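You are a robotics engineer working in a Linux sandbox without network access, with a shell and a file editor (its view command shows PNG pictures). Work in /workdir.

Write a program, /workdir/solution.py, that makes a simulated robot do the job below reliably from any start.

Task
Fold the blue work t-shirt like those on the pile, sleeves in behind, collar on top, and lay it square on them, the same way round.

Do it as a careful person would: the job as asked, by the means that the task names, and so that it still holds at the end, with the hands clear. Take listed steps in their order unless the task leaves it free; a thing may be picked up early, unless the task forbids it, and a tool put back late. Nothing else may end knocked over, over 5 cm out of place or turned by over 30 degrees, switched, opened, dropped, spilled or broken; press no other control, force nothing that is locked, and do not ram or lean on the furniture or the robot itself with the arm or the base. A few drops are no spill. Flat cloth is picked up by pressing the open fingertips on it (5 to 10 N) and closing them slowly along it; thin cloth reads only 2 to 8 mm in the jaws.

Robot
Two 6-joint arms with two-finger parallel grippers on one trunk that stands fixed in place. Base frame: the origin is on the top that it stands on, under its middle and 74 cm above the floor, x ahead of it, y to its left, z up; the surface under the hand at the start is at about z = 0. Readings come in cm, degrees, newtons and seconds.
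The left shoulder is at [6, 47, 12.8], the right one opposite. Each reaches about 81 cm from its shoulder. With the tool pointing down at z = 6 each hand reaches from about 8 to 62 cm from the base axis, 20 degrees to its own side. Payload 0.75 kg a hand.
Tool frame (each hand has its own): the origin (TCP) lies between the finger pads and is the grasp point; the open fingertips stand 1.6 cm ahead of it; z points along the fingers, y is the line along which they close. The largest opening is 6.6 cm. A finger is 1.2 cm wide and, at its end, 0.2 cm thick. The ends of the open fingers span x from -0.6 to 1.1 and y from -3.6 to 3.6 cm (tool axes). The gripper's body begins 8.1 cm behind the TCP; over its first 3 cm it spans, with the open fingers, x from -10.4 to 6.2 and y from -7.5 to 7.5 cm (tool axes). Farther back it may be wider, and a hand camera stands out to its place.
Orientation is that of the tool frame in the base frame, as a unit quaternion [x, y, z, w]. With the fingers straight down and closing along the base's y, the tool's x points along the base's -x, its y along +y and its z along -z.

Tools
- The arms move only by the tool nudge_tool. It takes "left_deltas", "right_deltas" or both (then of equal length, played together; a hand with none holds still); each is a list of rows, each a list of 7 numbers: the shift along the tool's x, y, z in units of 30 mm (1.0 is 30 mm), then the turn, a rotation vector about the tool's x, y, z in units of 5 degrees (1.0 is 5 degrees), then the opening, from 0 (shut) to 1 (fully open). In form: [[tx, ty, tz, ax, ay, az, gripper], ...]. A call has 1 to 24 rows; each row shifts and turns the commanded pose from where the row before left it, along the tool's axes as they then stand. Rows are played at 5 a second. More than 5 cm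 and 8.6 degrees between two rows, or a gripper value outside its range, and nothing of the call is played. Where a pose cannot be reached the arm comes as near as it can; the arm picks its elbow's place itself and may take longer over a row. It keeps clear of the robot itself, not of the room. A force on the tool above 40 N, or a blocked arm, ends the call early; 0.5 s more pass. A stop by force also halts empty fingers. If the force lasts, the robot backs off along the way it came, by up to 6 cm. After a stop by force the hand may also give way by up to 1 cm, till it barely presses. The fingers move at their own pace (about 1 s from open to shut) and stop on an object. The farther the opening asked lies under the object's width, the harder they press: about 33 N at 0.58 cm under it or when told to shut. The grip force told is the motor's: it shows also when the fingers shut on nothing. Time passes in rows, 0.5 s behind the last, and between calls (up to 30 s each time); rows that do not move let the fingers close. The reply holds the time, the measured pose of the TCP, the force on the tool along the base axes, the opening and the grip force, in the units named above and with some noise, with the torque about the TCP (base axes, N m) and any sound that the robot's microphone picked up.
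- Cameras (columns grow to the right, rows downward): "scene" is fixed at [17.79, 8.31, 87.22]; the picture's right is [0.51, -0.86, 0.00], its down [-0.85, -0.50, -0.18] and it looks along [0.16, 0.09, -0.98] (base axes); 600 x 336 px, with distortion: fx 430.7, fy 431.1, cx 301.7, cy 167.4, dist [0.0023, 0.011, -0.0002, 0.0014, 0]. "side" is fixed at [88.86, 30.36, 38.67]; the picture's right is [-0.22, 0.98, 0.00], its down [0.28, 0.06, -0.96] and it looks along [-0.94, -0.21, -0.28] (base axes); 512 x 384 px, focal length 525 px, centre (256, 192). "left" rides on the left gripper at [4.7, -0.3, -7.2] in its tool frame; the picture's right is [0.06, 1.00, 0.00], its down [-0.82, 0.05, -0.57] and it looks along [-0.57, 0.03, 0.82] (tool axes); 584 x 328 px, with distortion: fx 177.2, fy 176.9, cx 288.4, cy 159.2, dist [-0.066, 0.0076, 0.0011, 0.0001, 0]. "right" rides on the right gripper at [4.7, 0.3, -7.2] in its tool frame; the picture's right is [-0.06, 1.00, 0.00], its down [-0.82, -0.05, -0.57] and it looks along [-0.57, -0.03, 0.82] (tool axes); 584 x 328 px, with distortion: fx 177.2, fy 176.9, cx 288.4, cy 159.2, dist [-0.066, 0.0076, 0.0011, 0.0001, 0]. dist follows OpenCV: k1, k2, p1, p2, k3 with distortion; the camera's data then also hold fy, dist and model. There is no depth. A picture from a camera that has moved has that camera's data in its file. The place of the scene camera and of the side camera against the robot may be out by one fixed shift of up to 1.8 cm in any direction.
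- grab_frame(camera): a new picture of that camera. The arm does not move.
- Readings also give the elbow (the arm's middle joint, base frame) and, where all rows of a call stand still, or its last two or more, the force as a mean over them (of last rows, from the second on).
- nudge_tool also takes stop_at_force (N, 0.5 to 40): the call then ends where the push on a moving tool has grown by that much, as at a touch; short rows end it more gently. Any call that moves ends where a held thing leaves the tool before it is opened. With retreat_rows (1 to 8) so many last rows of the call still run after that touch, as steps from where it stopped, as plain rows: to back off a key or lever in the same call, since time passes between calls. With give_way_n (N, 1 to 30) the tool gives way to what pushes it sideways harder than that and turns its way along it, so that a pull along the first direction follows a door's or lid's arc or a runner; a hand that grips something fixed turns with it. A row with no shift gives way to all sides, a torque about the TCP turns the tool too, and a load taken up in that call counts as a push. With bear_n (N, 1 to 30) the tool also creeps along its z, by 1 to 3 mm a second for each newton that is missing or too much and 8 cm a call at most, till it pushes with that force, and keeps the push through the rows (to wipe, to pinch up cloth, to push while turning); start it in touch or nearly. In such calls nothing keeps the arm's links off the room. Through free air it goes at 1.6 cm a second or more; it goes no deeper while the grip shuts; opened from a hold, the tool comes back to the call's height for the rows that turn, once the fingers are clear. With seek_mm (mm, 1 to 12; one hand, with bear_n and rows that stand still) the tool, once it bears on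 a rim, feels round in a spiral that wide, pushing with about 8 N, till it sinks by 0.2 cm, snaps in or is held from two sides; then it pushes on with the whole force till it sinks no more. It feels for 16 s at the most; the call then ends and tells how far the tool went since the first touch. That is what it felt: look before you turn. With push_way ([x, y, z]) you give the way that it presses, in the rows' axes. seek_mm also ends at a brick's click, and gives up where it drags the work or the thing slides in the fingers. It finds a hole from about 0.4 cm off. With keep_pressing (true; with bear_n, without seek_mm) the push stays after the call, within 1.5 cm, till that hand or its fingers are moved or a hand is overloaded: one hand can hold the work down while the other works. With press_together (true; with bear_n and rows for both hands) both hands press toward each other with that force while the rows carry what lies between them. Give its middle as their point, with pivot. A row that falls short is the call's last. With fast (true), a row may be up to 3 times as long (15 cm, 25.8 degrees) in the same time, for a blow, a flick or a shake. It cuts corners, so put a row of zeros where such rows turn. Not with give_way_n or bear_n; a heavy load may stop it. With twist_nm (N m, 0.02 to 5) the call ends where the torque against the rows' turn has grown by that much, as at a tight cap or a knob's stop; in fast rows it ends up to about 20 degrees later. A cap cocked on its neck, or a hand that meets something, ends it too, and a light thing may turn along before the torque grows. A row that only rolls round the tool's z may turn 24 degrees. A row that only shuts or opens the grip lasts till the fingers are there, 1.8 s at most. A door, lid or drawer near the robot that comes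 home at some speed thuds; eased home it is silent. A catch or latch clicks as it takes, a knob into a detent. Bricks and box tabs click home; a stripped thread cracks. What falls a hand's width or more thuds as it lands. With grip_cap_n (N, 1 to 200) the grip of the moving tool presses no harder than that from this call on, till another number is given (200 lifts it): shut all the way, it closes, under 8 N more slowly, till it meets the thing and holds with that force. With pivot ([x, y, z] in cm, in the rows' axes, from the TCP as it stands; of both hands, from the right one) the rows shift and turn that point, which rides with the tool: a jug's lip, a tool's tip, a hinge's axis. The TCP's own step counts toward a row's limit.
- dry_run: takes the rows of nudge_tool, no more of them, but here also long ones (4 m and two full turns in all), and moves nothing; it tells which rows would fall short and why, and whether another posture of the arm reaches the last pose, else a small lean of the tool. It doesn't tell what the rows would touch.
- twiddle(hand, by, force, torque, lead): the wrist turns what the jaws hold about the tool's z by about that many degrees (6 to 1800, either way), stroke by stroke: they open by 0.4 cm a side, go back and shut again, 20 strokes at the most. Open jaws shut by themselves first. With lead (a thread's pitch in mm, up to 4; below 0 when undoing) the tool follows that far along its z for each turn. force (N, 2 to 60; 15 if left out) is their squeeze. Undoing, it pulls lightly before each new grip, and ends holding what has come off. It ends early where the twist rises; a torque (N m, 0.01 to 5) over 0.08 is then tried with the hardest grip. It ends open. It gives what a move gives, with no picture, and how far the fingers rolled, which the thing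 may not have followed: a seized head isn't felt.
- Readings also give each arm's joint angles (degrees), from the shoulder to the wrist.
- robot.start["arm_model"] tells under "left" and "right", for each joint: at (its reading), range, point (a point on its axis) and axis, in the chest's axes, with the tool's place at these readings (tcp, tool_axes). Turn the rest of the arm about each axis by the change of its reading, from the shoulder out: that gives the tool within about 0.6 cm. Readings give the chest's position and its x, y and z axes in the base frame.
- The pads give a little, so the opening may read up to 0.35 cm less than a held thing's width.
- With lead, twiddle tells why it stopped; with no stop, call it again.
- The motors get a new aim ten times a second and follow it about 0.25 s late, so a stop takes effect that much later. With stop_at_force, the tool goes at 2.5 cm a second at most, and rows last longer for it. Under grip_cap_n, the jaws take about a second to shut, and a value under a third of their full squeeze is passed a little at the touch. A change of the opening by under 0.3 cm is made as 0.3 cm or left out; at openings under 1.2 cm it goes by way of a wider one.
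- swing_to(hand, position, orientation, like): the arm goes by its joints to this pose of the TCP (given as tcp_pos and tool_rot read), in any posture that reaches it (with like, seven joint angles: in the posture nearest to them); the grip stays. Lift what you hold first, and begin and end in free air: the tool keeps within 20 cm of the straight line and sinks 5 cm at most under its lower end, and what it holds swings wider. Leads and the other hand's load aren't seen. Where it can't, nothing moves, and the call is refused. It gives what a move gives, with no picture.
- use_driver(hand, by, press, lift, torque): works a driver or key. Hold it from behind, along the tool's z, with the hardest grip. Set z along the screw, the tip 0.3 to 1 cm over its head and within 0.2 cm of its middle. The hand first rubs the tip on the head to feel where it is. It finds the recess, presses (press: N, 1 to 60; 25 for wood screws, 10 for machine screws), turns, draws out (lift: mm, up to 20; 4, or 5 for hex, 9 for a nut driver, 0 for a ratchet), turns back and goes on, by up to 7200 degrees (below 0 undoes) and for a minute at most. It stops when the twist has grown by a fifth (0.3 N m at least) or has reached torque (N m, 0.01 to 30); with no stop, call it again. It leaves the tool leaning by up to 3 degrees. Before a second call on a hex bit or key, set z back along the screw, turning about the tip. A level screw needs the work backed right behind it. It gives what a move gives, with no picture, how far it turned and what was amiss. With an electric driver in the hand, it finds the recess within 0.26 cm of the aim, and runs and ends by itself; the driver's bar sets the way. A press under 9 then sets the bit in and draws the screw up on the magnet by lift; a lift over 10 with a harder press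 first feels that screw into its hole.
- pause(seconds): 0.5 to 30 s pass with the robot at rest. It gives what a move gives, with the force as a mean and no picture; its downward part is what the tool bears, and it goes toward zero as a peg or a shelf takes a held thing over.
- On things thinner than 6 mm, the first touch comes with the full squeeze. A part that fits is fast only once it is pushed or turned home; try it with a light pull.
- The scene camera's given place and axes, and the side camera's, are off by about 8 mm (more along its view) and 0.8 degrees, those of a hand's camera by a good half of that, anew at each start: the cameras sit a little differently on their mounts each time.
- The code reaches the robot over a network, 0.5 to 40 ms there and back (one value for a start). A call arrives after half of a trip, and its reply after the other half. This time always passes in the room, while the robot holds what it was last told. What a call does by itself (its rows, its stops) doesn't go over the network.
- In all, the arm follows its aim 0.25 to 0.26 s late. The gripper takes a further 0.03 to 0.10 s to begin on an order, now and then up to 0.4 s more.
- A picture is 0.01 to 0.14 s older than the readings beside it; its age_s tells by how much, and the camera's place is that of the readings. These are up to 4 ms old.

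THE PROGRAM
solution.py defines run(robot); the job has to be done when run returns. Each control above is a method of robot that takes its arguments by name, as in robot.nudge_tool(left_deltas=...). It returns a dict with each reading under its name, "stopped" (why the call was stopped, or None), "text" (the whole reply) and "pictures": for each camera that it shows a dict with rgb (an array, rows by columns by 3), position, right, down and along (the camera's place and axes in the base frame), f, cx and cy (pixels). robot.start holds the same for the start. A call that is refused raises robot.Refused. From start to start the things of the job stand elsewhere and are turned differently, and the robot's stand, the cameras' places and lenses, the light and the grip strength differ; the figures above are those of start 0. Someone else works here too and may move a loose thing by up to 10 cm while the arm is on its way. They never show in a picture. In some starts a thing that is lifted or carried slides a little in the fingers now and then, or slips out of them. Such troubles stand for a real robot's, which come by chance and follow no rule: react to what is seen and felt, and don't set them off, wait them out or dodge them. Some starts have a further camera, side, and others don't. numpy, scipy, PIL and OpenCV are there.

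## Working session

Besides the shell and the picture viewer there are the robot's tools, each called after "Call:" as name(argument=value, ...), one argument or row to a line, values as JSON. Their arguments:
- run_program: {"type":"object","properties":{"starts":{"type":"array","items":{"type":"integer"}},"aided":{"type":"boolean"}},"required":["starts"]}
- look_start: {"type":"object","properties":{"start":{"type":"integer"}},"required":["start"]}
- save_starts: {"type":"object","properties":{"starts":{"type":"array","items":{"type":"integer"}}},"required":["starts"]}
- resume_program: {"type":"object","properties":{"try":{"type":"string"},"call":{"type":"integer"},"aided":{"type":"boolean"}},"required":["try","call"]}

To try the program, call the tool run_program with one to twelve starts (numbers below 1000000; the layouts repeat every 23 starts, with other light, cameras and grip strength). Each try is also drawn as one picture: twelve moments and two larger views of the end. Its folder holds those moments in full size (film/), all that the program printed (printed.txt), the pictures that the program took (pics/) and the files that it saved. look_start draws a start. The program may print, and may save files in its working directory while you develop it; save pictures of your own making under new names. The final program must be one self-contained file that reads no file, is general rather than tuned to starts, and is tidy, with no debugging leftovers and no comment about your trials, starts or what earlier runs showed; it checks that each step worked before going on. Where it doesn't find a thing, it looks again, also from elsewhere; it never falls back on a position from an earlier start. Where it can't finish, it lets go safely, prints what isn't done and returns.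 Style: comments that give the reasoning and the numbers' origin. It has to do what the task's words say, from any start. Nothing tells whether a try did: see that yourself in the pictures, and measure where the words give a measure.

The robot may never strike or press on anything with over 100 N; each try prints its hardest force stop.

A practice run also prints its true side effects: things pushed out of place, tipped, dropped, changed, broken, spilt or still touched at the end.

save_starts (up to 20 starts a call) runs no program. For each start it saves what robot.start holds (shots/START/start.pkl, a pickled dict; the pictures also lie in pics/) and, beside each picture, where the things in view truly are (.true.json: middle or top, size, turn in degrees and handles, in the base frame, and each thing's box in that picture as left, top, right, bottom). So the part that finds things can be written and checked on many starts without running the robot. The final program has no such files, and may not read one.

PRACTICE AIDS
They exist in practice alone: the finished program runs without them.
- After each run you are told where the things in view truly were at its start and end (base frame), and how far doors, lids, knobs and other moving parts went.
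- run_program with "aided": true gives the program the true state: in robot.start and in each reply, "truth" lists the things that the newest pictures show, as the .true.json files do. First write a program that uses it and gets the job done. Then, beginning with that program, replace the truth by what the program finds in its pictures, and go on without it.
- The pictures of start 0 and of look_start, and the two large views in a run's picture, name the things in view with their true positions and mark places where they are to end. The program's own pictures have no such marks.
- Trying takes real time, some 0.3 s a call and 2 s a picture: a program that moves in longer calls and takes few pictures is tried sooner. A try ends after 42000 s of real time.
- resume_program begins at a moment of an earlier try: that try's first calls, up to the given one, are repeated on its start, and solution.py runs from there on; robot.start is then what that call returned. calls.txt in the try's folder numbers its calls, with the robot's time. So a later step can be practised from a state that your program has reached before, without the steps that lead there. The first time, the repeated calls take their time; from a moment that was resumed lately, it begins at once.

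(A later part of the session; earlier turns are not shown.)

```bash
cd /workdir; cat src/arms.py; cat src/shove.py
```

```text
from sight import *
import time  # DBG
from dbg import *  # DBG

P, N = 'P', 'N'
BOTH = (P, N)
SIGN = {P: 1, N: -1}
SHOULDER = {h: np.array([6., 47. * SIGN[h], 12.8]) for h in BOTH}
UPPER, FORE, HAND = 30.58, 30.0, 19.97
DOWN = Rot.from_quat([0, 1, 0, 0])
OUT = 'outward'
MIRROR = np.array([1, -1, 1, -1, 1, 1, -1])
TILTS = np.arange(-30., 135., .5)

class Stopped(Exception):
    """A step has not gone as planned."""

def azimuth(hand, p):
    return angle(np.asarray(p[:2]) - SHOULDER[hand][:2])

def radius(hand, p):
    return np.linalg.norm(np.asarray(p)[..., :2] - SHOULDER[hand][:2], axis=-1)

def leant(lean):
    """The turn that swings fingers from straight down toward lean (degrees along x and y)."""
    return Rot.from_rotvec(np.asarray(lean, float) @ [[0, -1, 0], [1, 0, 0]], degrees=True)

def posture(hand, q, ease):
    """The orientation of pose q, tilted outward as far as the reach needs; None if nothing reaches."""
    out = heading(azimuth(hand, q))
    turns = leant(TILTS[:, None] * out) * (leant(q[5:]) * Rot.from_euler('z', q[3], degrees=True) * DOWN)
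    fingers = turns.apply([0, 0, 1])
    wrist = q[:3] - HAND * fingers - SHOULDER[hand]
    r, d = np.linalg.norm(wrist[:, :2], axis=1), np.linalg.norm(wrist, axis=1)
    c = np.clip(d, 5, UPPER + FORE - 1e-6)
    upper = np.arctan2(r, wrist[:, 2]) - np.arccos((UPPER**2 + c * c - FORE**2) / (2 * UPPER * c))
    fore = upper + np.pi - np.arccos((UPPER**2 + FORE**2 - c * c) / (2 * UPPER * FORE))
    ahead = (unit(wrist[:, :2]) * fingers[:, :2]).sum(1)
    aside = np.abs((unit(wrist[:, :2]) * fingers[:, 1::-1]) @ [1, -1])
    under = ahead * np.cos(fore) - fingers[:, 2] * np.sin(fore) + .5 * aside
    bend = np.degrees(np.arccos(np.clip(ahead * np.sin(fore) + fingers[:, 2] * np.cos(fore), -1, 1)))
    ok = (d < 59.6) & (under > .2) & (bend < 120) & (np.degrees(upper) < 79) & (wrist[:, :2] @ out > 5)
    if not ok.any():
        return None
    cost = np.abs(TILTS) + 3 * np.maximum(d - ease, 0)**2 + .05 * np.maximum(35 - bend, 0)**2
    return turns[int(np.argmin(np.where(ok, cost, np.inf)))]

def can_pinch(hand, p):
    return 16 < radius(hand, p[:2]) < 69.5 and np.linalg.norm(p[:2]) > 9.4

def stance(hand, p, along, wish=0.):
    """Twist and pitch that put both fingertips level on p and close them as nearly along `along` as the reach allows."""
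    a = azimuth(hand, p)
    shy = 40 * SIGN[hand] * (np.linalg.norm(p[:2]) < 16)
    for off in (shy + wrap(along - a - 90 - shy, 180)) * np.linspace(1, 0, 10):
        for pitch in np.arange(wish, 33 if off else 60):
            fingers = leant(pitch * heading(a + off)).apply([0, 0, -1])
            if np.linalg.norm(p - HAND * fingers - SHOULDER[hand]) < 58.6:
                return a + off, pitch
    raise Stopped('a spot is out of reach')

class Arms:
    """pose = x, y, z, twist, grip, lean along x, lean along y, in the mirrored frame"""
    def __init__(s, robot):
        s.robot, s.side, s.last = robot, 1, robot.start
        s.name = {P: 'left', N: 'right'}
        s.pose, s.rot = {}, {}
        for h in BOTH:
            s.sync(h)
    def swap(s):
        s.side = -s.side
        s.name, s.rot = ({P: d[N], N: d[P]} for d in (s.name, s.rot))
        s.pose = {P: s.pose[N] * MIRROR, N: s.pose[P] * MIRROR}
    def mirror(s, p):
        return np.array(p, float) * [1, s.side, 1]
    def mirror_turn(s, turn):
        return Rot.from_quat(turn.as_quat() * [s.side, 1, s.side, 1])
    def at(s, h):
        return s.mirror(s.last[s.name[h] + '_tcp_pos'])
    def opening(s, h):
        return s.last[s.name[h] + '_opening']
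    def holds(s, h):
        return s.pose[h][4] == 0 and s.opening(h) > .08
    def sync(s, h):
        s.rot[h] = Rot.from_quat(s.last[s.name[h] + '_tool_rot'])
        x, y, z, w = (s.mirror_turn(s.rot[h]) * DOWN.inv()).as_quat()
        a = azimuth(h, s.at(h))
        twist = a + wrap(2 * np.degrees(np.arctan2(z, w)) - a)
        s.pose[h] = np.r_[s.at(h), twist, min(1., s.opening(h) / 6.6) if s.opening(h) > 1.6 else 0., 0., 0.]
    def reachable(s, h, q, ease):
        q = q.copy()
        q[3] = np.clip(q[3], azimuth(h, q) - 160, azimuth(h, q) + 160)
        for _ in range(120):
            turn = posture(h, q, ease)
            if turn is not None:
                return q, s.mirror_turn(turn)
            d = q[:3] - SHOULDER[h]
            q[:3] += -.3 * unit(d) if np.linalg.norm(d) > 62 else .3 * unit(d * [1, 1, 0])
        raise Stopped('a pose is out of reach')
    def go(s, *ways, step=9., ease=56.):
        hands = [h for h in BOTH if any(h in w for w in ways)]
        cur = {h: s.pose[h].copy() for h in hands}
        rows, poses, fast = {h: [] for h in hands}, [], False
        pos, rot = {h: s.pose[h][:3].copy() for h in hands}, {h: s.rot[h] for h in hands}
        for w in ways:
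            goal = {h: cur[h].copy() for h in hands}
            for h in hands:
                for i, v in enumerate(w.get(h, ())):
                    if v is not None:
                        goal[h][i] = azimuth(h, goal[h]) if v is OUT else v
            n = w.get('rows') or int(np.ceil(max(1, *[np.linalg.norm(goal[h][:3] - cur[h][:3]) / w.get('step', step) for h in hands])))
            for k in range(1, n + 1):
                aim = {h: s.reachable(h, cur[h] + (goal[h] - cur[h]) * k / n, ease) for h in hands}
                if k == n: [log('   clipped', h, rr(goal[h][:3]), rr(aim[h][0][:3])) for h in hands if np.linalg.norm(aim[h][0][:3] - goal[h][:3]) > .5]  # DBG
                turn = {h: (rot[h].inv() * aim[h][1]).as_rotvec() for h in hands}
                parts = int(np.ceil(max(1, *[max(np.degrees(np.linalg.norm(turn[h])) / 22, np.linalg.norm(aim[h][0][:3] - pos[h]) / 14) for h in hands])))
                shift = {h: (aim[h][0][:3] - pos[h]) / parts for h in hands}
                for _ in range(parts):
                    for h in hands:
                        rv = turn[h] / parts
                        rows[h].append([float(v) for v in (*rot[h].inv().apply(s.mirror(shift[h])) / 3, *np.degrees(rv) / 5, np.clip(aim[h][0][4], 0, 1))])
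                        fast |= bool(np.linalg.norm(shift[h]) > 4.95 or np.degrees(np.linalg.norm(rv)) > 8.5)
                        pos[h], rot[h] = pos[h] + shift[h], rot[h] * Rot.from_rotvec(rv)
                    poses.append({h: (np.r_[pos[h], aim[h][0][3:]], rot[h]) for h in hands})
            cur = goal
        for i in range(0, len(poses), 24):
            try:
                s.last = s.robot.nudge_tool(**{s.name[h] + '_deltas': rows[h][i:i + 24] for h in hands}, fast=fast)
            except s.robot.Refused as refusal:
                raise Stopped(str(refusal))
            for h, (q, turn) in poses[min(i + 24, len(poses)) - 1].items():
                s.pose[h], s.rot[h] = q, turn
            log_move(s, hands, len(poses))  # DBG
            if s.last['stopped'] or 'out of reach' in s.last['text']:
                for h in hands:
                    s.sync(h)
                raise Stopped(s.last['stopped'] or 'a row fell short')
    def pinch(s, spots, gap=.9, z=0., above=10., wish=0., least=.08):
        """spots: hand -> (x, y, closing direction)"""
        for deeper in (0, .2, .35):
            def at(share, up=0.):
                way = {}
                for h, (x, y, along) in spots.items():
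                    twist, pitch = stance(h, np.array([x, y, z + 1]), along, wish)
                    press = min(.8, radius(h, [x, y]) / 50) + deeper
                    way[h] = [x, y, z + up + heading(pitch) @ [1.8, .7] - press, twist, gap * share, *pitch * heading(twist)]
                return way
            def shut(*shares):
                return [{**at(share), 'rows': 1} for share in shares]
            try:
                s.go(at(1, 2.5 if deeper else above), at(1, 2.5), {**at(1), 'rows': 2}, *shut(*np.linspace(1, 0, 2 + round(5 * gap)), 0, 0), ease=58.8)
            except Stopped as why:
                if 'left the tool' not in str(why):
                    raise
                s.go(*shut(0, 0, 0), ease=58.8)
            spots = {h: place for h, place in spots.items() if s.opening(h) <= (least if deeper < .3 else .08)}
            if not spots:
                return
            s.release(spots, up=2)
        raise Stopped('the pinch is empty')
    def release(s, hands, gap=.45, up=12):
        """Open, and draw back along the fingers."""
        fingers = {h: leant(s.pose[h][5:]).apply([0, 0, -1]) for h in hands}
        def back(by, rise=0.):
            return {h: [*(s.pose[h][:3] - by * fingers[h] + [0, 0, rise]), None, gap] for h in hands}
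        s.go({**back(.1), 'rows': 1}, {**back(.5), 'rows': 3}, back(min(up, 4)), *[back(4, up - 4)] * int(up > 4), step=4.5, ease=58.8)
from arms import *

GYRATION = 178.
FACES = np.array([14.2, 18.4, 14.2, 17.2])
SHOVES = np.array([(face, offset, skew, length) for face, most in enumerate((13, 9, 13, 2)) for offset in (-13, -9, -5, -2, 0, 2, 5, 9, 13) if abs(offset) <= most
                   for skew in (-18, -9, 0, 9, 18) for length in range(2, 43, 2)], float)

def shoved(pose, shove, share=1.):
    """The pile's pose after this share of a shove, the point that is touched, and the inward direction there."""
    face, offset, skew, length = np.moveaxis(shove, -1, 0)
    depth = FACES[face.astype(int)]
    turn = np.degrees(-(depth * np.sin(np.radians(skew)) + offset * np.cos(np.radians(skew))) / GYRATION * length * share)
    inward = pose[..., 2] + 90 * face
    middle = pose[..., :2] + (length * share * np.sinc(turn / 360))[..., None] * heading(inward + skew + turn / 2)
    touch = middle - depth[..., None] * heading(inward + turn) + offset[..., None] * heading(inward + turn + 90)
    return np.concatenate([middle, (pose[..., 2] + turn)[..., None]], -1), touch, inward + turn

def misfit(pose, goal, slack):
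    return np.linalg.norm(wrap(pose - goal) / slack, axis=-1)

def clearance(pose, discs):
    d = discs[:, :2] - pose[..., None, :2]
    over = [np.abs((d * heading(pose[..., None, 2] + turn)).sum(-1)) - half for turn, half in ((0, 14.5), (90, 19))]
    return np.hypot(*np.maximum(over, 0)) + np.minimum(np.maximum(*over), 0) - discs[:, 2]

def plan_shove(start, goal, slack, table, cloth, lean):
    """The first of the best one to three shoves toward goal, and the hand for it."""
    discs = np.r_[[[0, 0, 7.5], [6, 47, 12.5], [6, -47, 12.5]], np.c_[cloth, np.ones(len(cloth))]]
    discs[:, 2] += np.minimum(np.minimum(clearance(start, discs), clearance(goal, discs)) - .8, 0)
    keep_off = np.r_[11, 19, 19, np.full(len(cloth), 4.5)]
    edges = np.nan_to_num(table, nan=99)
    limit = np.max([edges - [16, 9, 16.5, 16.5], SIDES @ start[:2] + .5, SIDES @ goal[:2] + 1], 0)
    def hands_for(pose, shove):
        able = np.ones((2, len(pose)), bool)
        for share in (0, .2, .4, .6, .8, 1):
            now, touch, inward = shoved(pose, shove, share)
            hand = touch - (4 if share in (0, 1) else 1) * heading(inward)
            body, wrist = (hand - back * np.sin(np.radians(lean)) * heading(inward) for back in (12, HAND))
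            able &= (clearance(now, discs) > 0).all(1) & (now[:, :2] @ SIDES.T < limit).all(1)
            able &= (touch @ SIDES.T + 3.3 * np.abs(heading(inward + 90) @ SIDES.T) < edges - .5).all(1)
            able &= (np.linalg.norm(hand[:, None] - discs[:, :2], axis=-1) > keep_off).all(1)
            able &= (np.linalg.norm(body[:, None] - discs[:3, :2], axis=-1) > keep_off[:3]).all(1)
            able &= [(radius(h, wrist) < 62) & ((hand[:, 0] > 12) | (hand[:, 1] * SIGN[h] > 0)) for h in BOTH]
        return able
    poses, spent, firsts, best = start[None], np.zeros(1), None, (misfit(start, goal, slack), None)
    for _ in range(3):
        ends = shoved(poses[:, None], SHOVES)[0]
        costs = spent[:, None] + .55 + .004 * SHOVES[:, 3]
        order = np.argsort((costs + misfit(ends, goal, slack)).ravel())[:9000]
        i, k = np.unravel_index(order, costs.shape)
        able = hands_for(poses[i], SHOVES[k])
        ok = np.flatnonzero(able.any(0))
        ok = ok[np.sort(np.unique(np.round(ends[i[ok], k[ok]] / [3, 3, 12]), axis=0, return_index=True)[1])][:250]
        if not len(ok):
            break
        firsts = [(SHOVES[k[j]], able[:, j]) if firsts is None else firsts[i[j]] for j in ok]
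        poses, spent = ends[i[ok], k[ok]], costs[i[ok], k[ok]]
        if spent[0] + misfit(poses[0], goal, slack) < best[0]:
            best = spent[0] + misfit(poses[0], goal, slack), firsts[0]
    if best[1] is None:
        return None, None
    shove, able = best[1]
    touch = shoved(start, shove, .5)[1]
    return shove, min((h for h, ok in zip(BOTH, able) if ok), key=lambda h: radius(h, touch))
```

```bash
cd /workdir; cat src/vision.py; cat src/sight.py; cat src/dbg.py; cat tools/t_lobe.py
```

```text
import cv2, numpy as np
from scipy.optimize import least_squares
from scipy.spatial.transform import Rotation as Rot
from scipy import ndimage

UNSEEN, TABLE, CLOTH, BEYOND = 0, 1, 2, 3
PLATES = np.array([[6., 47.], [6., -47.]])
PLATE_HALF = 10.2
PX = 4.
MAP_X, MAP_Y = (-26., 82.), (-100., 100.)
GRID = np.stack(np.meshgrid(np.arange(*MAP_X, 1 / PX), np.arange(*MAP_Y, 1 / PX), indexing='ij'), -1)

def unit(v):
    v = np.asarray(v, float)
    return v / np.maximum(np.linalg.norm(v, axis=-1, keepdims=True), 1e-9)
def heading(deg):
    return np.stack([np.cos(np.radians(deg)), np.sin(np.radians(deg))], -1)
def angle(v):
    return float(np.degrees(np.arctan2(v[1], v[0])))
def cell(p):
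    return (np.asarray(p, float)[..., :2] - [MAP_X[0], MAP_Y[0]]) * PX
def sample(image, p, order=0):
    return ndimage.map_coordinates(image, np.moveaxis(cell(p), -1, 0), order=order, mode='constant')

class View:
    def __init__(s, picture, side):
        s.flip = np.array([1., side, 1.])
        s.pos = np.array(picture['position'], float) * s.flip
        s.axes = np.array([picture[k] for k in ('right', 'down', 'along')], float) * s.flip
        s.focal = np.array([picture['f'], picture.get('fy', picture['f'])])
        s.centre = np.array([picture['cx'], picture['cy']])
        s.dist = np.array(picture.get('dist', np.zeros(5)), float)
        rgb = cv2.GaussianBlur(np.asarray(picture['rgb'], np.float32), (0, 0), .7) + 3
        patch = s.read(rgb, GRID[cell([5, 0]).astype(int)[0]:cell([48, 0]).astype(int)[0]:4, 220:580:4], 0).reshape(-1, 3)
        patch = patch[patch.min(1) > 0]
        light = patch.sum(1)
        white = np.median(patch[light >= .8 * np.percentile(light, 95)], 0)
        s.rgb = rgb / white
        smooth = cv2.GaussianBlur(s.rgb, (0, 0), .8)
        blue, green = np.log(smooth[..., 2] / smooth[..., 0]), np.log(smooth[..., 1] / smooth[..., 0])
        light = s.rgb.mean(2)
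        s.label = np.full(light.shape, UNSEEN, np.uint8)
        s.label[(blue < -.17) & (light > .15)] = BEYOND
        s.label[blue > .22] = CLOTH
        s.label[(blue > .22) & (green > .5)] = BEYOND
        s.label[(light > .64) & (np.abs(blue) < .17)] = TABLE
        s.edges = {k: s.outline(k) for k in (TABLE, CLOTH)}
    def mirror(s):
        s.pos, s.axes = s.pos * [1, -1, 1], s.axes * [1, -1, 1]
    def pixel(s, p, z):
        q = (np.concatenate([p[..., :2], np.full_like(p[..., :1], z)], -1) - s.pos) @ s.axes.T
        xy = q[..., :2] / np.maximum(q[..., 2:], 1e-3)
        r = (xy * xy).sum(-1, keepdims=True)
        px = xy * (1 + s.dist[0] * r + s.dist[1] * r * r) * s.focal + s.centre
        return np.where(r < 6, px, -99).astype(np.float32)
    def read(s, image, p, z, how=cv2.INTER_LINEAR):
        return cv2.remap(image, s.pixel(p, z), None, how)
    def rays(s, px):
        K = np.array([[s.focal[0], 0, s.centre[0]], [0, s.focal[1], s.centre[1]], [0, 0, 1]])
        xy = cv2.undistortPoints(px.reshape(-1, 1, 2).astype(float), K, s.dist).reshape(-1, 2)
        return np.c_[xy, np.ones(len(xy))]
    def outline(s, kind):
        """Border of one kind: ray of each point, ray of a neighbour along the border and outside it, and what lies outside"""
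        soft = cv2.GaussianBlur((s.label == kind).astype(np.float32), (0, 0), 1.2)
        gx, gy = cv2.Sobel(soft, cv2.CV_32F, 1, 0, scale=1 / 8), cv2.Sobel(soft, cv2.CV_32F, 0, 1, scale=1 / 8)
        inside = (soft > .5).astype(np.uint8)
        rim = inside > cv2.erode(inside, np.ones((3, 3), np.uint8))
        rim[:4], rim[-4:], rim[:, :4], rim[:, -4:] = 0, 0, 0, 0
        v, u = np.nonzero(rim & (np.hypot(gx, gy) > .15))
        if not len(v): v, u = np.array([5]), np.array([5])
        g = np.c_[gx[v, u], gy[v, u]]
        out = -unit(g)
        px = np.c_[u, v] + out * ((soft[v, u] - .5) / np.maximum(np.linalg.norm(g, axis=1), .1))[:, None]
        beyond = ndimage.map_coordinates(s.label, (px + 3.5 * out).T[::-1], order=0, mode='nearest')
        return s.rays(px), s.rays(px + out[:, ::-1] * [1, -1]), s.rays(px + out), beyond
    def ground(s, rays, z, nudge=np.zeros(6)):
        d = rays @ s.axes @ Rot.from_rotvec(np.radians(nudge[:3])).as_matrix().T
        o = s.pos + nudge[3:]
        return o[:2] + d[:, :2] * ((o[2] - z) / np.maximum(-d[:, 2], .05))[:, None]
    def border(s, kind, z, nudge=np.zeros(6)):
        rays, along, out, beyond = s.edges[kind]
        p = s.ground(rays, z, nudge)
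        t = unit(s.ground(along, z, nudge) - p)
        n = t[:, ::-1] * [1, -1]
        return p, n * np.sign(((s.ground(out, z, nudge) - p) * n).sum(1))[:, None], beyond
    def settle(s, nudge):
        s.axes, s.pos = s.axes @ Rot.from_rotvec(np.radians(nudge[:3])).as_matrix().T, s.pos + nudge[3:]

SIDES = np.array([[1., 0], [-1, 0], [0, 1], [0, -1]])
SIDE_FROM = (44., 0., 40., 40.)
OCTAGON = heading(np.array([-135., -90, -45, 0, 45, 90, 135]))

def mode(values, width):
    v = np.sort(values)
    count = np.searchsorted(v, v + width) - np.arange(len(v))
    i = count.argmax()
    return float(np.median(v[i:i + count[i]])), int(count[i])

def register(views, spreads, table=None):
    """Correct the views' poses by the base plates and the table's edges."""
    fixed = table is not None
    table = np.array(table, float) if fixed else np.full(4, np.nan)
    x = np.zeros((len(views), 6))
    for gate in (6., 4., 2.5, 1.2, .7):
        found, seen = [], [[] for _ in SIDES]
        for i, v in enumerate(views):
            p, n, beyond = v.border(TABLE, .2, x[i])
            close = np.linalg.norm(p - v.pos[:2], axis=1) < 1.7 * v.pos[2]
            for centre in PLATES:
                for normal in OCTAGON:
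                    d = p - centre
                    ok = close & (beyond == UNSEEN) & (n @ normal < -.95) & (np.abs(d @ [normal[1], -normal[0]]) < 3.2 + gate) & (np.abs(d @ normal - PLATE_HALF) < gate)
                    if ok.sum() >= 4:
                        middle, count = mode(d[ok] @ normal, 1.)
                        ok &= np.abs(d @ normal - middle) < .6
                        found.append((i, v.edges[TABLE][0][ok], normal, centre @ normal + PLATE_HALF, None, min(1, count / 15)))
            for k, normal in enumerate(SIDES):
                ok = close & (beyond == BEYOND) & (n @ normal > .96) & (p @ normal > SIDE_FROM[k])
                if fixed:
                    ok &= np.abs(p @ normal - table[k]) < 2 * gate
                if ok.sum() >= 25:
                    middle, count = mode(p[ok] @ normal, gate)
                    ok &= np.abs(p @ normal - middle) < gate
                    if count >= 25:
                        found.append((i, v.edges[TABLE][0][ok], normal, None, k, 1.5))
                        seen[k].append(middle)
        if not fixed:
            table = np.array([np.median(m) if m else np.nan for m in seen])
        found = [(i, rays[::max(1, len(rays) // 25)], *rest) for i, rays, *rest in found]
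        def residuals(z):
            nudges, sides = z[:-4].reshape(-1, 6), z[-4:]
            r = [((views[i].ground(rays, .2, nudges[i]) @ normal) - (at if k is None else sides[k])) * weight / .15 / np.sqrt(len(rays))
                 for i, rays, normal, at, k, weight in found]
            return np.concatenate(r + [(nudges / spreads).ravel(), (sides - np.nan_to_num(table)) * (20 if fixed else .01)])
        z = least_squares(residuals, np.r_[x.ravel(), np.nan_to_num(table)], loss='soft_l1', max_nfev=8).x
        x = z[:-4].reshape(-1, 6)
        if not fixed:
            table = np.where(np.isnan(table), np.nan, z[-4:])
    for v, nudge in zip(views, x):
        v.settle(nudge)
    for i, v in enumerate(views):
        v.nudge = x[i]
        v.marks = (sum(f[0] == i and f[4] is None for f in found), sum(f[0] == i and f[4] is not None for f in found))
    return table
SCENE_SPREAD = np.array([.7, .7, .7, 1.2, 1.2, 1.6])
HAND_SPREAD = np.array([3., 3., 3., .6, .6, .6])
from vision import *

class Outline:
    """A closed pattern outline as points 1 cm apart with outward normals. Axes: across the shirt, and toward its collar."""
    def __init__(s, half):
        half = np.array(half, float) * [1, -1]
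        s.corners = np.r_[half, half[::-1] * [-1, 1]]
        points, normals = [], []
        for a, b in zip(s.corners, np.roll(s.corners, -1, 0)):
            n = int(round(np.linalg.norm(b - a)))
            points += [a + (b - a) * (k + .5) / n for k in range(n)]
            normals += [unit(b - a)[::-1] * [-1, 1]] * n
        s.points, s.normals = np.array(points), np.array(normals)
        s.u, s.v = s.points[:, 0], -s.points[:, 1]

TOP = [(0, 1.8), (4, 1.4), (7.3, 0), (8.8, 1.6)]
LENGTH, HALF_BODY, HALF_FOLDED, FOLDED_LENGTH = 65., 23.5, 14., 35.4
SHIRT = Outline(TOP + [(20.3, 6), (36.5, 17), (28, 28.5), (23.7, 25.5), (HALF_BODY, LENGTH)])
PILE = Outline(np.array(TOP + [(HALF_FOLDED, 4.2), (13.2, FOLDED_LENGTH)]) - [0, FOLDED_LENGTH / 2])
PILE_TOP = 5.9

def turned(p, deg):
    c, s = heading(deg)
    return np.asarray(p, float) @ np.array([[c, s], [-s, c]])
def placed(pose, p):
    return turned(p, pose[2]) + pose[:2]
def local(pose, p):
    return turned(np.asarray(p, float) - pose[:2], -pose[2])
def spot(pose, u, v):
    return placed(pose, [u, -v])
def wrap(deg, turn=360):
    return (deg + turn / 2) % turn - turn / 2
def mirrored(pose):
    return np.array([pose[0], -pose[1], wrap(180 - pose[2])])
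def signed_distance(mask):
    inside, outside = (cv2.distanceTransform(m.astype(np.uint8), cv2.DIST_L2, 5) for m in (mask, ~mask))
    return cv2.GaussianBlur(np.where(mask, .5 - inside, outside - .5) / PX, (0, 0), 1.)
def filled(polygon):
    mask = np.zeros(GRID.shape[:2], np.uint8)
    cv2.fillPoly(mask, [np.round(cell(polygon)[:, ::-1] * 16).astype(np.int32)], 1, shift=4)
    return mask > 0
PILE_DISTANCE = signed_distance(filled(PILE.corners + [25, 0]))
def from_pile(pose, p):
    q = cell(local(pose, p) + [25, 0])
    return ndimage.map_coordinates(PILE_DISTANCE, np.moveaxis(q, -1, 0), order=1, mode='nearest')

class Plan:
    """The cloth at one height, seen from above and merged from all views."""
    def __init__(s, views, table, z=.4, pile=None, hanging=False):
        s.views = views
        vote, weight, free = (np.zeros(GRID.shape[:2], np.float32) for _ in range(3))
        s.rgb, colour_weight = np.zeros((*GRID.shape[:2], 3), np.float32), vote + 1e-6
        for v in views:
            says = cv2.GaussianBlur(np.float32([0, -1, 1, -1])[v.label], (0, 0), .7)
            says = v.read(says, GRID, z)
            if pile is not None:
                rim = placed(pile, PILE.corners * 1.1)
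                shadow = np.r_[rim, v.pos[:2] + (rim - v.pos[:2]) * v.pos[2] / (v.pos[2] - PILE_TOP - 1)]
                says[filled(cv2.convexHull(shadow.astype(np.float32))[:, 0])] = 0
            sharp = (v.focal[0] * v.pos[2] / (((GRID - v.pos[:2])**2).sum(-1) + v.pos[2]**2))**3
            vote, weight, free = vote + says * sharp, weight + np.abs(says) * sharp, np.minimum(free, says)
            s.rgb += v.read(v.rgb, GRID, z) * (np.abs(says) * sharp)[..., None]
            colour_weight += np.abs(says) * sharp
        s.rgb /= colour_weight[..., None]
        far, near, left, right = np.nan_to_num(table, nan=99) - .7
        x, y = GRID[..., 0], GRID[..., 1]
        top = (x < min(far, 70)) & (x > -min(near, 12)) & (y < left) & (y > -right) & (np.hypot(x, y) > 5)
        s.known = top & (weight > .3)
        cloth = s.known & (vote > 0)
        if hanging:
            cloth &= free > -.5
        cloth = ndimage.binary_fill_holes(cv2.morphologyEx(cloth.astype(np.uint8), cv2.MORPH_OPEN, np.ones((3, 3), np.uint8)))
        parts, count = ndimage.label(cloth)
        sizes = np.bincount(parts.ravel(), minlength=2)[1:] / PX**2
        s.cloth = np.isin(parts, 1 + np.flatnonzero(sizes > max(15, .15 * sizes.max())))
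        s.known |= s.cloth
        s.area = s.cloth.sum() / PX**2
        s.evidence = np.where(s.cloth, 1., np.where(s.known, -1., 0.)).astype(np.float32)
        nearest = ndimage.distance_transform_edt(~s.known, return_distances=False, return_indices=True)
        s.distance = signed_distance(s.cloth[tuple(nearest)]).clip(-99, 99)
        s.slope = np.gradient(cv2.GaussianBlur(s.distance, (0, 0), 2.), 1 / PX)
        s.trusted = cv2.erode(s.known.astype(np.uint8), np.ones((3, 3), np.uint8))

    def search(s, points, normals, turns, anchor=None, solid=None):
        """Pose at which cloth lies just inside the given outline points and none just outside."""
        step, reach = int(PX), int(np.linalg.norm(points, axis=1).max()) + 5
        coarse = cv2.GaussianBlur(s.evidence, (0, 0), 2.)[::step, ::step]
        best = -np.inf, None
        for turn in turns:
            kernel = np.zeros((2 * reach + 1,) * 2, np.float32)
            for offset in (-3, -1.2, 1.2, 3):
                np.add.at(kernel, tuple(np.round(turned(points + offset * normals, turn) + reach).astype(int).T), -np.sign(offset) / 4 / len(points))
            if solid is not None:
                np.add.at(kernel, tuple(np.round(turned(solid, turn) + reach).astype(int).T), 1 / len(solid))
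            score = cv2.filter2D(coarse, -1, kernel, borderType=cv2.BORDER_CONSTANT)
            if anchor is not None:
                point, at, slack = anchor
                score -= .1 * (np.linalg.norm(GRID[::step, ::step] + turned(point, turn) - at, axis=-1) / slack)**2
            i = np.unravel_index(score.argmax(), score.shape)
            if score[i] > best[0]:
                best = score[i], np.r_[GRID[::step, ::step][i], turn]
        return best[1]

    def fit(s, points, normals, pose, weights=1.):
        """Refine a pose; also gives the share of the points in view that lie within 1 cm of the cloth's edge."""
        pose, middle = np.array(pose, float), np.average(points, 0, np.ones(len(points)) * weights)
        for gate in (3, 3, 2, 2, 1.5, 1, 1, .7, .7, .7):
            p, n, pivot = placed(pose, points), turned(normals, pose[2]), placed(pose, middle)
            miss, seen = sample(s.distance, p, 1), sample(s.trusted, p) * weights
            facing = (np.stack([sample(g, p, 1) for g in s.slope], -1) * n).sum(1) > .6
            w = seen * facing / (1 + (miss / gate)**2)**2
            arm = p - pivot
            J = np.c_[n, np.radians(arm[:, 0] * n[:, 1] - arm[:, 1] * n[:, 0])]
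            move = np.linalg.solve(J.T @ (J * w[:, None]) + np.diag([.5, .5, .02]), -J.T @ (w * miss))
            pose[2] += move[2]
            pose[:2] = pivot + move[:2] - turned(middle, pose[2])
        return pose, float((seen * facing * (np.abs(miss) < 1)).sum() / max(seen.sum(), .6 * np.sum(np.ones(len(points)) * weights)))

    def fit_near(s, outline, pose, u, v, radius):
        return s.fit(outline.points, outline.normals, pose, np.exp(-(np.hypot(outline.u - u, outline.v - v) / radius)**4))

    def fit_part(s, part, pose):
        return s.fit(SHIRT.points[part], SHIRT.normals[part], pose)

    def rim(s, start, direction):
        """Where the cloth ends, going from start in this direction (degrees): the median of three rays 1 cm apart."""
        steps = np.arange(0, 60, .1)
        rays = start + np.arange(-1, 2)[:, None, None] * heading(direction + 90) + steps[:, None] * heading(direction)
        outside = sample(s.distance, rays, 1) >= 0
        outside[:, -1] = True
        return start + np.median(steps[outside.argmax(1)]) * heading(direction)

    def ink(s, within):
        """Places of the white and of the yellow lettering."""
        red, blue = s.rgb[..., 0], s.rgb[..., 2]
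        inked = within & (red > 1.6 * np.median(red[within]))
        yellow = inked & (red > 1.15 * blue)
        return GRID[inked & (blue > 1.25 * np.median(blue[within]))], GRID[yellow]

def find_pile(views, table, guess=None, top=PILE_TOP):
    plan = Plan(views, table, top)
    solid = np.mgrid[-12:12.1:2, -14:16.1:2].reshape(2, -1).T * [1, -1]
    if guess is None:
        pose = plan.search(PILE.points, PILE.normals, range(0, 360, 6), solid=solid)
        white, yellow = plan.ink(plan.cloth & (from_pile(pose, GRID) < -4))
        if len(white) and len(yellow) and local(pose, white.mean(0))[1] < local(pose, yellow.mean(0))[1]:
            pose[2] += 180
    else:
        pose = plan.search(PILE.points, PILE.normals, guess[2] + np.arange(-48, 49, 6), (np.zeros(2), guess[:2], 10), solid)
    for gate in (4, 2, 1.2):
        rims, weights = [], []
        for v in views:
            rays, _, _, beyond = v.edges[TABLE]
            p = np.stack([v.ground(rays, z) for z in np.linspace(.6, top - .4, 4)])
            ok = (np.abs(from_pile(pose, p).min(0)) < gate) & (beyond == CLOTH)
            rims.append(p[:, ok])
            weights.append(np.full(ok.sum(), v.focal[0] / np.linalg.norm(v.pos - [*pose[:2], 0]) / 5))
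        rims, weights = np.concatenate(rims, 1), np.concatenate(weights)
        if len(weights) < 40:
            return None, 0.
        pose = least_squares(lambda q: from_pile(q, rims).min(0) * weights, pose, loss='cauchy', f_scale=.4, diff_step=1e-3, x_scale=[1, 1, 4]).x
    pose[2] = wrap(pose[2])
    return pose, float(sample(plan.evidence, placed(pose, solid)).mean())
import time, os, pickle, numpy as np, cv2
import sight as S
LOG=open('log.txt','a',buffering=1); T0=time.time()
try: ST=int(os.getcwd().split('start')[-1].split('_')[0])
except ValueError: ST=0
LOOKS=[]
def log(*a): LOG.write(' '.join(map(str,a))+'\n')
def rr(v,n=1): return np.round(np.array(v,float),n).tolist()
def log_move(s,hands,n):
    L=s.last
    log(f"t={L['time']} w={time.time()-T0:.0f} n={n}", *[f"{h}{rr(s.pose[h][[0,1,2,3]])} t{np.degrees(np.arccos(np.clip(-s.rot[h].apply([0,0,1])[2],-1,1))):.0f} e{rr(s.at(h)-s.pose[h][:3])} F{rr(s.mirror(L[s.name[h]+'_contact_force']),0)} o{s.opening(h)}" for h in hands])
    ex=[l for l in L['text'].split('\n') if l.strip() and (not l.startswith(('left','right','time','chest','stops so')) or 'reach' in l)]
    if ex: log('    >>',ex)
def remember(job,replies):
    tr={}
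    for r in replies:
        for t in r.get('truth',[]):
            if t['name'].startswith('blue'): tr['tee']=t
            elif t['name'].startswith('folded') and t['centre'][2]>4: tr['pile']=t
    LOOKS.append(dict(cams=[list(r['pictures'])[0] for r in replies],side=job.arms.side,truth=tr,table=job.table,pile=job.pile,pose={h:q.copy() for h,q in job.arms.pose.items()},tag=None))
    pickle.dump(LOOKS,open('looks.pkl','wb'))
    if 'tee' in tr: t=tr['tee']; log('  # truth',{k:t[k] for k in ('centre','own_corners','neck','lies_open','top_z') if k in t},tr.get('pile',{}).get('centre'),tr.get('pile',{}).get('yaw'))
def draw(plan,lines=(),dots=(),truth=None,side=1):
    im=np.clip(plan.rgb*300,0,255).astype(np.uint8)[:,:,::-1].copy(); im=cv2.resize(im,None,fx=2,fy=2,interpolation=cv2.INTER_CUBIC)
    C=lambda p:(S.cell(np.array(p,float))[...,::-1]*2+.5).round().astype(np.int32)
    for x in range(0,70,10):
        for y in range(-80,81,10): cv2.circle(im,tuple(C([x,y]).tolist()),3 if x*y==0 else 1,(90,90,90),-1)
    for l,c in zip(lines,[(0,0,255),(0,200,0),(0,160,255),(255,0,255)]*3): cv2.polylines(im,[C(l)],False,c,1,cv2.LINE_AA)
    for d in dots: cv2.circle(im,tuple(C(d).tolist()),4,(0,255,255),-1)
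    if truth and 'tee' in truth:
        for k in truth['tee']['own_corners']+[truth['tee']['neck']]: cv2.circle(im,tuple(C([k[0],k[1]*side]).tolist()),3,(255,0,255),-1)
    return im[::-1,::-1]
def note(tag,plan,lines=(),dots=(),**kw):
    L=LOOKS[-1]; L['tag']=tag; pickle.dump(LOOKS,open('looks.pkl','wb'))
    log('  #',len(LOOKS)-1,tag,{k:rr(v,2) for k,v in kw.items()},'area',round(plan.area),'dots',rr(dots))
    cv2.imwrite(f'v{len(LOOKS)-1:02d}_{tag}.jpg',draw(plan,lines,dots,L['truth'],L['side']))
def snap(job,tag,cams=('scene','side')):
    rs=[]
    for c in cams:
        try: rs.append(job.robot.grab_frame(camera=c))
        except job.robot.Refused: pass
    remember(job,rs); LOOKS[-1]['tag']=tag; pickle.dump(LOOKS,open('looks.pkl','wb')); log('  #',len(LOOKS)-1,tag)
def robot_time(job): return job.arms.last['time']
import sys,os,pickle; sys.path[:0]=['/workdir/tools','/workdir/src']; os.makedirs('/tmp/mock_start1',exist_ok=True); os.chdir('/tmp/mock_start1')
from rp import pic,looks
from job import *
import dbg
from vw import sheet
def scene_of(L):
    vs=[View(pic(L[1]['files'][c]),1) for c in L[1]['cams']]+[View(pic(L[0]['files'][c]),1) for c in L[0]['cams']]
    t=register(vs,np.array([SCENE_SPREAD]+[HAND_SPREAD]*4)); return vs[0],t
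def judge(plan,held):
    part=(U<9)&(V<40)
    pose=plan.search(SHIRT.points[part],SHIRT.normals[part],range(30,66,5),(np.array([-HALF_BODY+2,-LENGTH+2]),held,7))
    pose,sh=plan.fit_part((U<8)&(U>-30)&(V<14),pose)
    on=lambda p:(lambda q:float((sample(plan.trusted,q)*(np.abs(sample(plan.distance,q,1))<1)).mean()))(placed(pose,SHIRT.points[p]))
    return pose,sh,on((np.abs(U)<9)&(V<5)),on((U<-9)&(U>-30)&(V<14)),on((U<-23)&(V>14)&(V<36)),np.linalg.norm(spot(pose,-HALF_BODY+2,LENGTH-2)-held)
ims=[]
for st in sys.argv[2:]:
    L=looks(sys.argv[1],st); sc,tb=scene_of(L); prev=None
    for k,l in enumerate(L):
        if l['tag']!='lobe2': continue
        if L[k-1]['tag']=='lobe2': continue
        v=View(pic(l['files']['scene']),1); v.pos,v.axes=sc.pos.copy(),sc.axes.copy(); R=[]
        for side in (1,-1):
            same=side==l['side']
            held=l['pose']['N'][:2] if same else l['pose']['P'][:2]*[1,-1]
            plan=Plan([v],tb if side==1 else tb[[0,1,3,2]],pile=l['pile'] if same else mirrored(l['pile']))
            R.append((judge(plan,held),plan,side)); v.mirror()
        R.sort(key=lambda r:-(r[0][2]+r[0][3]+r[0][4]/2))
        j,plan,side=R[0]
        im=dbg.draw(plan,[placed(j[0],SHIRT.corners)],[spot(j[0],-17.2,7.1)],l['truth'],side)[int(7*8):int(72*8),50*8:150*8]
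        im=cv2.resize(im,None,fx=.4,fy=.4,interpolation=cv2.INTER_AREA)
        cv2.putText(im,f'{st}/{k} '+' '.join(f'{x:.2f}' for x in j[1:5])+f' d{j[5]:.0f} a{j[0][2]:.0f}',(3,190),0,.45,(0,0,255),1); cv2.putText(im,' '.join(f'{x:.2f}' for x in R[1][0][1:5]),(40,204),0,.4,(0,120,0),1); ims.append(im)
sheet(ims,6,'/workdir/out/a.png')
```

```bash
cd /workdir; cat tools/st.py tools/vs.py tools/lk.py tools/ed.py tools/m2.py; ls runs | tail -30; python3 tools/st.py 019 0 1 2 3 4 5 7 8 9 12 14 16
```

```text
# st.py run starts: one line of events per start
import sys,re
for st in sys.argv[2:]:
    out=[];t=0
    for l in open(f'/workdir/runs/{sys.argv[1]}_start{st}/log.txt'):
        m=re.match(r't=([\d.]+)',l)
        if m: t=float(m[1]); continue
        if m:=re.search(r'# span ([\d.]+)',l): out.append('s'+m[1].split('.')[0])
        elif m:=re.search(r"# \d+ lobe\d.*'share': ([\d.]+)",l): out.append('L'+m[1])
        elif m:=re.search(r"# \d+ laid.*'shares': (\[[^]]*\]), 'ink': (\[[^]]*\]), 'near': (\[[^]]*\])",l): out.append(f'LAID@{t:.0f}'+''.join(m.groups()).replace(' ',''))
        elif m:=re.search(r"# \d+ (\w+)",l):
            if m[1] not in('hang','above','reverse','down','end'): out.append(m[1]+(f'@{t:.0f}' if m[1] in('heap','doubled','done') else ''))
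        elif l.startswith('STOPPED'): out.append('!['+re.sub(r'stopped in row \d+ ','',l[8:].strip())[:42]+']')
        elif '# shove' in l: out.append('p')
    print(st,' '.join(out),f'END@{t:.0f}\n')
# vs.py run pattern ncols scale x0 x1 y0 y1 starts... : sheet of the program's plan drawings
import sys,glob,cv2,os; sys.path.insert(0,'/workdir/tools')
from vw import sheet
run,pat,n,sc=sys.argv[1],sys.argv[2],int(sys.argv[3]),float(sys.argv[4]); x0,x1,y0,y1=map(float,sys.argv[5:9]); ims=[]
for a in sys.argv[9:]:
    st,_,ix=a.partition(':')
    fs=sorted(f for p in pat.split(',') for f in glob.glob(f'/workdir/runs/{run}_start{st}/v*_{p}.jpg'))
    if ix: fs=[fs[int(i)] for i in ix.split(',') if -len(fs)<=int(i)<len(fs)]
    for f in fs:
        im=cv2.imread(f)[int((82-x1)*8):int((82-x0)*8),int((100-y1)*8):int((100-y0)*8)]
        im=cv2.resize(im,None,fx=sc/8,fy=sc/8,interpolation=cv2.INTER_AREA); cv2.putText(im,st+' '+os.path.basename(f)[1:-4],(3,14),0,.5,(0,0,255),1); ims.append(im)
print(len(ims)); sheet(ims,n,'/workdir/out/a.png')
import pickle,glob,re,sys; sys.path[:0]=['/workdir/tools','/workdir/src']
from vw import *
def looks(run,st):
    d=f'/workdir/runs/{run}_start{st}'; L=pickle.load(open(d+'/looks.pkl','rb'))
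    fs=sorted((f for f in glob.glob(d+'/pics/*.png') if not f.split('/')[-1].startswith('000')),key=lambda f:int(f.split('/')[-1].split('_')[0])); i=0
    for l in L:
        l['files']=dict(zip(l['cams'],fs[i:i+len(l['cams'])])); i+=len(l['cams'])
    return L
if __name__=='__main__':
    # lk.py run tags cams ncols width [crop l,t,r,b fractions] starts
    run,tags,cams,n,w,crop=sys.argv[1],sys.argv[2].split(','),sys.argv[3].split(','),int(sys.argv[4]),int(sys.argv[5]),list(map(float,sys.argv[6].split(','))); ims=[]
    for st in sys.argv[7:]:
        for c in cams:
            for k,l in enumerate(looks(run,st)):
                if l['tag'] in tags and c in l['files']:
                    im=cv2.imread(l['files'][c]); H,W=im.shape[:2]; im=im[int(crop[1]*H):int(crop[3]*H),int(crop[0]*W):int(crop[2]*W)]
                    im=np.clip(im*(200/np.percentile(im,97)),0,255).astype(np.uint8)
                    im=cv2.resize(im,(w,int(w*im.shape[0]/im.shape[1])),interpolation=cv2.INTER_AREA); cv2.putText(im,f"{st} {k} {l['tag']}",(3,14),0,.5,(0,0,255),1); ims.append(im)
    print(len(ims)); sheet(ims,n,'/workdir/out/a.png')
class Ed:
    def __init__(s,p): s.p=p; s.s=open(p).read()
    def rep(s,a,b):
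        assert s.s.count(a)==1,(s.s.count(a),a); s.s=s.s.replace(a,b)
    def between(s,a,b,new):
        i=s.s.index(a); j=s.s.index(b,i); s.s=s.s[:i]+new+s.s[j:]
    def save(s): open(s.p,'w').write(s.s)
"""code-path check with stored pictures"""
import sys; sys.path[:0]=['/workdir/tools','/workdir/src']
from mock import *
d='/tmp/mock_start1'; os.system(f'rm -rf {d}; mkdir -p {d}'); os.chdir(d)
from rp import pic,looks
import job as J
from job import *
A=looks('016','5'); B=looks('013','5')
class M(Mock):
    cur=A[1]
    def grab_frame(s,camera):
        if camera=='side': raise s.Refused('no')
        return {'pictures':{camera:pic(s.cur['files'][camera])},'truth':s.truth}
r=M(5); j=Job(r); v=j.survey(); j.pile=np.array([40.6,54,85.4]); j.home=np.array([30.5,19.8,78.5])
plan,hem=j.spread(v); g=j.double(plan,hem); r.cur=A[4]
J.PACKET_LENGTH=32
_,pose,length=j.see_doubled(g); j.draw_aside(pose,length)
j.pile=np.array([36.5,15,180.]); j.fold_sides(_.views,pose+[0,-17,0],length); r.cur=A[8]; j.inspect()
r.cur=B[0]; j.pile=np.array([40.6,54,85.4]); log('front'); j.take_corner(j.views())
print([ (k,l['tag']) for k,l in enumerate(B)])
try: j.lay_from_corner()
except Stopped as w: print(w)
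j.recover()
013_start7
013_start9
014_start5
015_start5
016_start5
017_start5
018_start0
018_start1
018_start10
018_start12
018_start14
018_start15
018_start18
018_start19
018_start21
018_start5
018_start7
018_start8
019_start0
019_start1
019_start12
019_start14
019_start16
019_start2
019_start3
019_start4
019_start5
019_start7
019_start8
019_start9
0 heap@4 tail s74 L0.94 L0.9 ![the pinch is empty] ![in recover a row fell short] END@64

1 p heap@17 tail s69 L0.88 L0.31 ![the pinch is empty] ![in recover a row fell short] heap@77 tail s76 L0.0 L0.0 L0.0 L0.0 L0.0 L0.0 tail tail s68 L0.94 L0.84 ![the pinch is empty] heap@197 ![dev cap] END@205

2 p p heap@27 tail s74 L0.98 L0.15 s55 LAID@89[0.97,0.97][1.11,-17.7][-19.2,-20.7] tuck doubled@114 doubled@129 p p p ready ![a row fell short] p p p LAID@203[0.0,0.81][][-1.0,-0.0] ![dev cap] END@203

3 p p heap@27 tail s74 L0.82 L0.54 L0.82 L0.52 L0.82 L0.66 tail s73 L0.38 L0.98 s55 LAID@134[0.0,0.99][][-23.6,0.0] heap@134 tail s74 L0.54 L0.8 L0.76 L0.86 s65 ![dev cap] END@203

4 heap@3 tail s73 L0.79 L0.85 L0.65 L0.83 L0.61 L0.81 tail s69 L0.26 L0.46 L0.25 L0.26 L0.19 L0.44 tail tail s73 L0.85 L0.81 ![the pinch is empty] ![in recover a row fell short] heap@173 tail tail s55 ![dev cap] END@206

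5 p p heap@26 tail s74 L0.9 L0.67 ![the pinch is empty] heap@92 tail s75 L0.89 L0.95 ![the pinch is empty] ![in recover a row fell short] heap@152 tail s75 L0.59 L0.88 ![the pinch is empty] END@211

7 p p heap@26 tail s75 L0.9 L0.81 ![the pinch is empty] heap@88 tail tail s60 tail s76 L0.34 L0.97 ![(right hand): the held thing left the tool] heap@166 ![no corner of the shirt is in reach] heap@166 ![no corner of the shirt is in reach] heap@166 ![no corner of the shirt is in reach] heap@166 ![no corner of the shirt is in reach] heap@166 ![no corner of the shirt is in reach] heap@166 ![no corner of the shirt is in reach] END@166

8 p p p p heap@44 tail s75 L0.99 L0.16 ![the pinch is empty] ![in recover a row fell short] END@108

9 p heap@15 tail s74 L0.94 L0.31 ![the pinch is empty] ![in recover a row fell short] heap@75 tail s73 L0.27 L0.78 L0.23 L0.83 L0.28 L0.84 tail s75 L0.84 L0.64 L0.87 L0.55 ![the pinch is empty] END@200

12 p p heap@28 tail s74 L0.97 L0.9 s55 LAID@90[0.98,1.0][-0.52,-17.54][-19.4,-20.9] tuck doubled@110 doubled@120 p p p ready ![a row fell short] p p p heap@192 tail s74 L0.72 L0.98 s63 ![dev cap] END@242

14 p p heap@24 tail s74 L0.99 L0.36 s54 LAID@81[1.0,0.96][-0.43,-18.25][-20.4,-20.9] tuck doubled@104 doubled@119 p p p p ready ![a row fell short] p p p LAID@199[0.0,0.79][][-6.9,0.0] heap@199 ![dev cap] END@211

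16 heap@4 tail s75 L0.95 L0.65 ![the pinch is empty] heap@68 tail s74 L0.73 L0.91 ![the pinch is empty] heap@136 tail s75 L0.88 L0.98 ![the pinch is empty] ![in recover a row fell short] END@200
```

```bash
cd /workdir; grep -h "doubled\|tuck" runs/019_start{2,12,14}/log.txt | cut -c1-330; grep -n -B8 -A3 "span 76" runs/019_start1/log.txt | cut -c1-200 | head -40; python3 tools/vs.py 019 tuck,doubled 3 6 -8 75 -55 40 2:0,1 12:0,1 14:0,1
```

```text
  # 6 tuck {} area 2760 dots [[10.6, -6.8], [50.3, -9.2]]
  # 8 doubled {'pose': [30.56, 7.09, -2.84], 'top': [-2.67, 0.42], 'turn': 6.02, 'share': 0.97, 'length': 37.36, 'left': [-24.1, -23.0, -20.6], 'right': [26.4, 27.3, 23.8]} area 1644 dots []
  # 9 doubled {'pose': [28.56, 0.51, 9.39], 'top': [-2.8, 0.75], 'turn': 7.82, 'share': 1.0, 'length': 37.29, 'left': [-22.4, -21.6, -18.6], 'right': [25.2, 25.9, 22.5]} area 1571 dots []
  # 6 tuck {} area 2814 dots [[10.5, -4.3], [49.9, -6.8]]
  # 8 doubled {'pose': [30.9, 7.53, -5.7], 'top': [-2.31, -0.43], 'turn': 8.2, 'share': 0.97, 'length': 37.11, 'left': [-20.8, -20.9, -19.1], 'right': [30.4, 29.0, 25.3]} area 1613 dots []
  # 9 doubled {'pose': [29.24, -0.04, 6.53], 'top': [0.06, -0.18], 'turn': 6.87, 'share': 0.83, 'length': 36.85, 'left': [-17.9, -18.8, -17.7], 'right': [28.2, 25.8, 23.7]} area 1483 dots []
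  # 6 tuck {} area 2759 dots [[10.3, -5.6], [50.6, -8.7]]
  # 8 doubled {'pose': [32.99, 6.59, -7.85], 'top': [-3.96, 0.45], 'turn': 10.82, 'share': 0.97, 'length': 35.98, 'left': [-22.7, -28.1, -23.9], 'right': [27.1, 28.6, 24.6]} area 1721 dots []
  # 9 doubled {'pose': [30.71, 1.2, 5.06], 'top': [-2.72, 0.55], 'turn': 8.56, 'share': 0.92, 'length': 37.08, 'left': [-21.8, -26.7, -20.1], 'right': [25.7, 27.2, 23.4]} area 1681 dots []
54-  # 6 tail {} area 588 dots [[44.4, -2.8]]
55-t=100.3 w=1462 n=17 P[44.4, -2.8, 1.1, -67.9] t15 e[-0.1, -0.5, 1.0] F[7.0, -10.0, 11.0] o0.7
56-t=102.7 w=1510 n=9 P[36.0, 22.0, 52.0, -39.8] t52 e[-0.0, -0.6, -0.8] F[2.0, -0.0, -7.0] o0.66 N[36.0, -32.0, 52.0, 26.6] t45 e[-0.6, -0.8, 0.0] F[-6.0, -4.0, -14.0] o0.0
57-t=103.6 w=1522 n=1 P[36.0, 24.2, 52.0, -39.8] t50 e[0.2, -0.6, -0.5] F[3.0, -3.0, -2.0] o0.65 N[36.0, -34.2, 52.0, 26.6] t44 e[-0.1, -0.3, -0.2] F[2.0, 2.0, -1.0] o0.0
58-t=104.3 w=1533 n=1 P[36.0, 26.5, 52.0, -39.8] t49 e[0.2, -0.5, -0.3] F[6.0, -5.0, 8.0] o0.65 N[36.0, -36.5, 52.0, 26.6] t44 e[-0.0, -0.5, 0.1] F[6.0, 2.0, 7.0] o0.0
59-t=105.0 w=1544 n=1 P[36.0, 28.8, 52.0, -39.8] t48 e[0.2, -0.5, -0.3] F[7.0, -6.0, 10.0] o0.65 N[36.0, -38.8, 52.0, 26.6] t43 e[0.1, -0.4, -0.3] F[2.0, 2.0, -7.0] o0.0
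60-t=105.8 w=1557 n=1 P[36.0, 31.0, 52.0, -39.8] t46 e[0.1, -0.5, -0.5] F[4.0, -3.0, -1.0] o0.65 N[36.0, -41.0, 52.0, 26.6] t42 e[-0.1, -0.5, -0.1] F[5.0, 1.0, 9.0] o0.0
61-t=106.5 w=1569 n=1 P[36.0, 33.2, 52.0, -39.8] t45 e[0.2, -0.4, -0.5] F[3.0, -2.0, -3.0] o0.65 N[36.0, -43.2, 52.0, 26.6] t42 e[-0.0, -0.6, -0.2] F[2.0, 1.0, -1.0] o0.0
62:  # span 76.7
63-t=111.0 w=1660 n=19 P[66.8, 32.3, 6.0, -39.8] t21 e[-0.0, 0.2, 0.2] F[-4.0, 1.0, 4.0] o0.65 N[66.8, -44.3, 6.0, 26.6] t17 e[-0.5, 0.5, 0.0] F[-18.0, -1.0, 1.0] o0.0
64-  # truth {'centre': [44.9, 30.3, 2.8], 'own_corners': [[60.7, 35.8, -1.1], [25.6, 29.0, 5.6], [30.5, 27.7, 0.1], [39.9, 32.5, 3.5]], 'neck': [32.8, 29.3, 1.3], 'lies_open': 0.18, 'top_z': 7.2} [41
65-  # 7 lobe1 {'pose': [67.01, 25.01, 24.99], 'share': 0.0} area 486 dots [[54.4, 11.3]]
6
```

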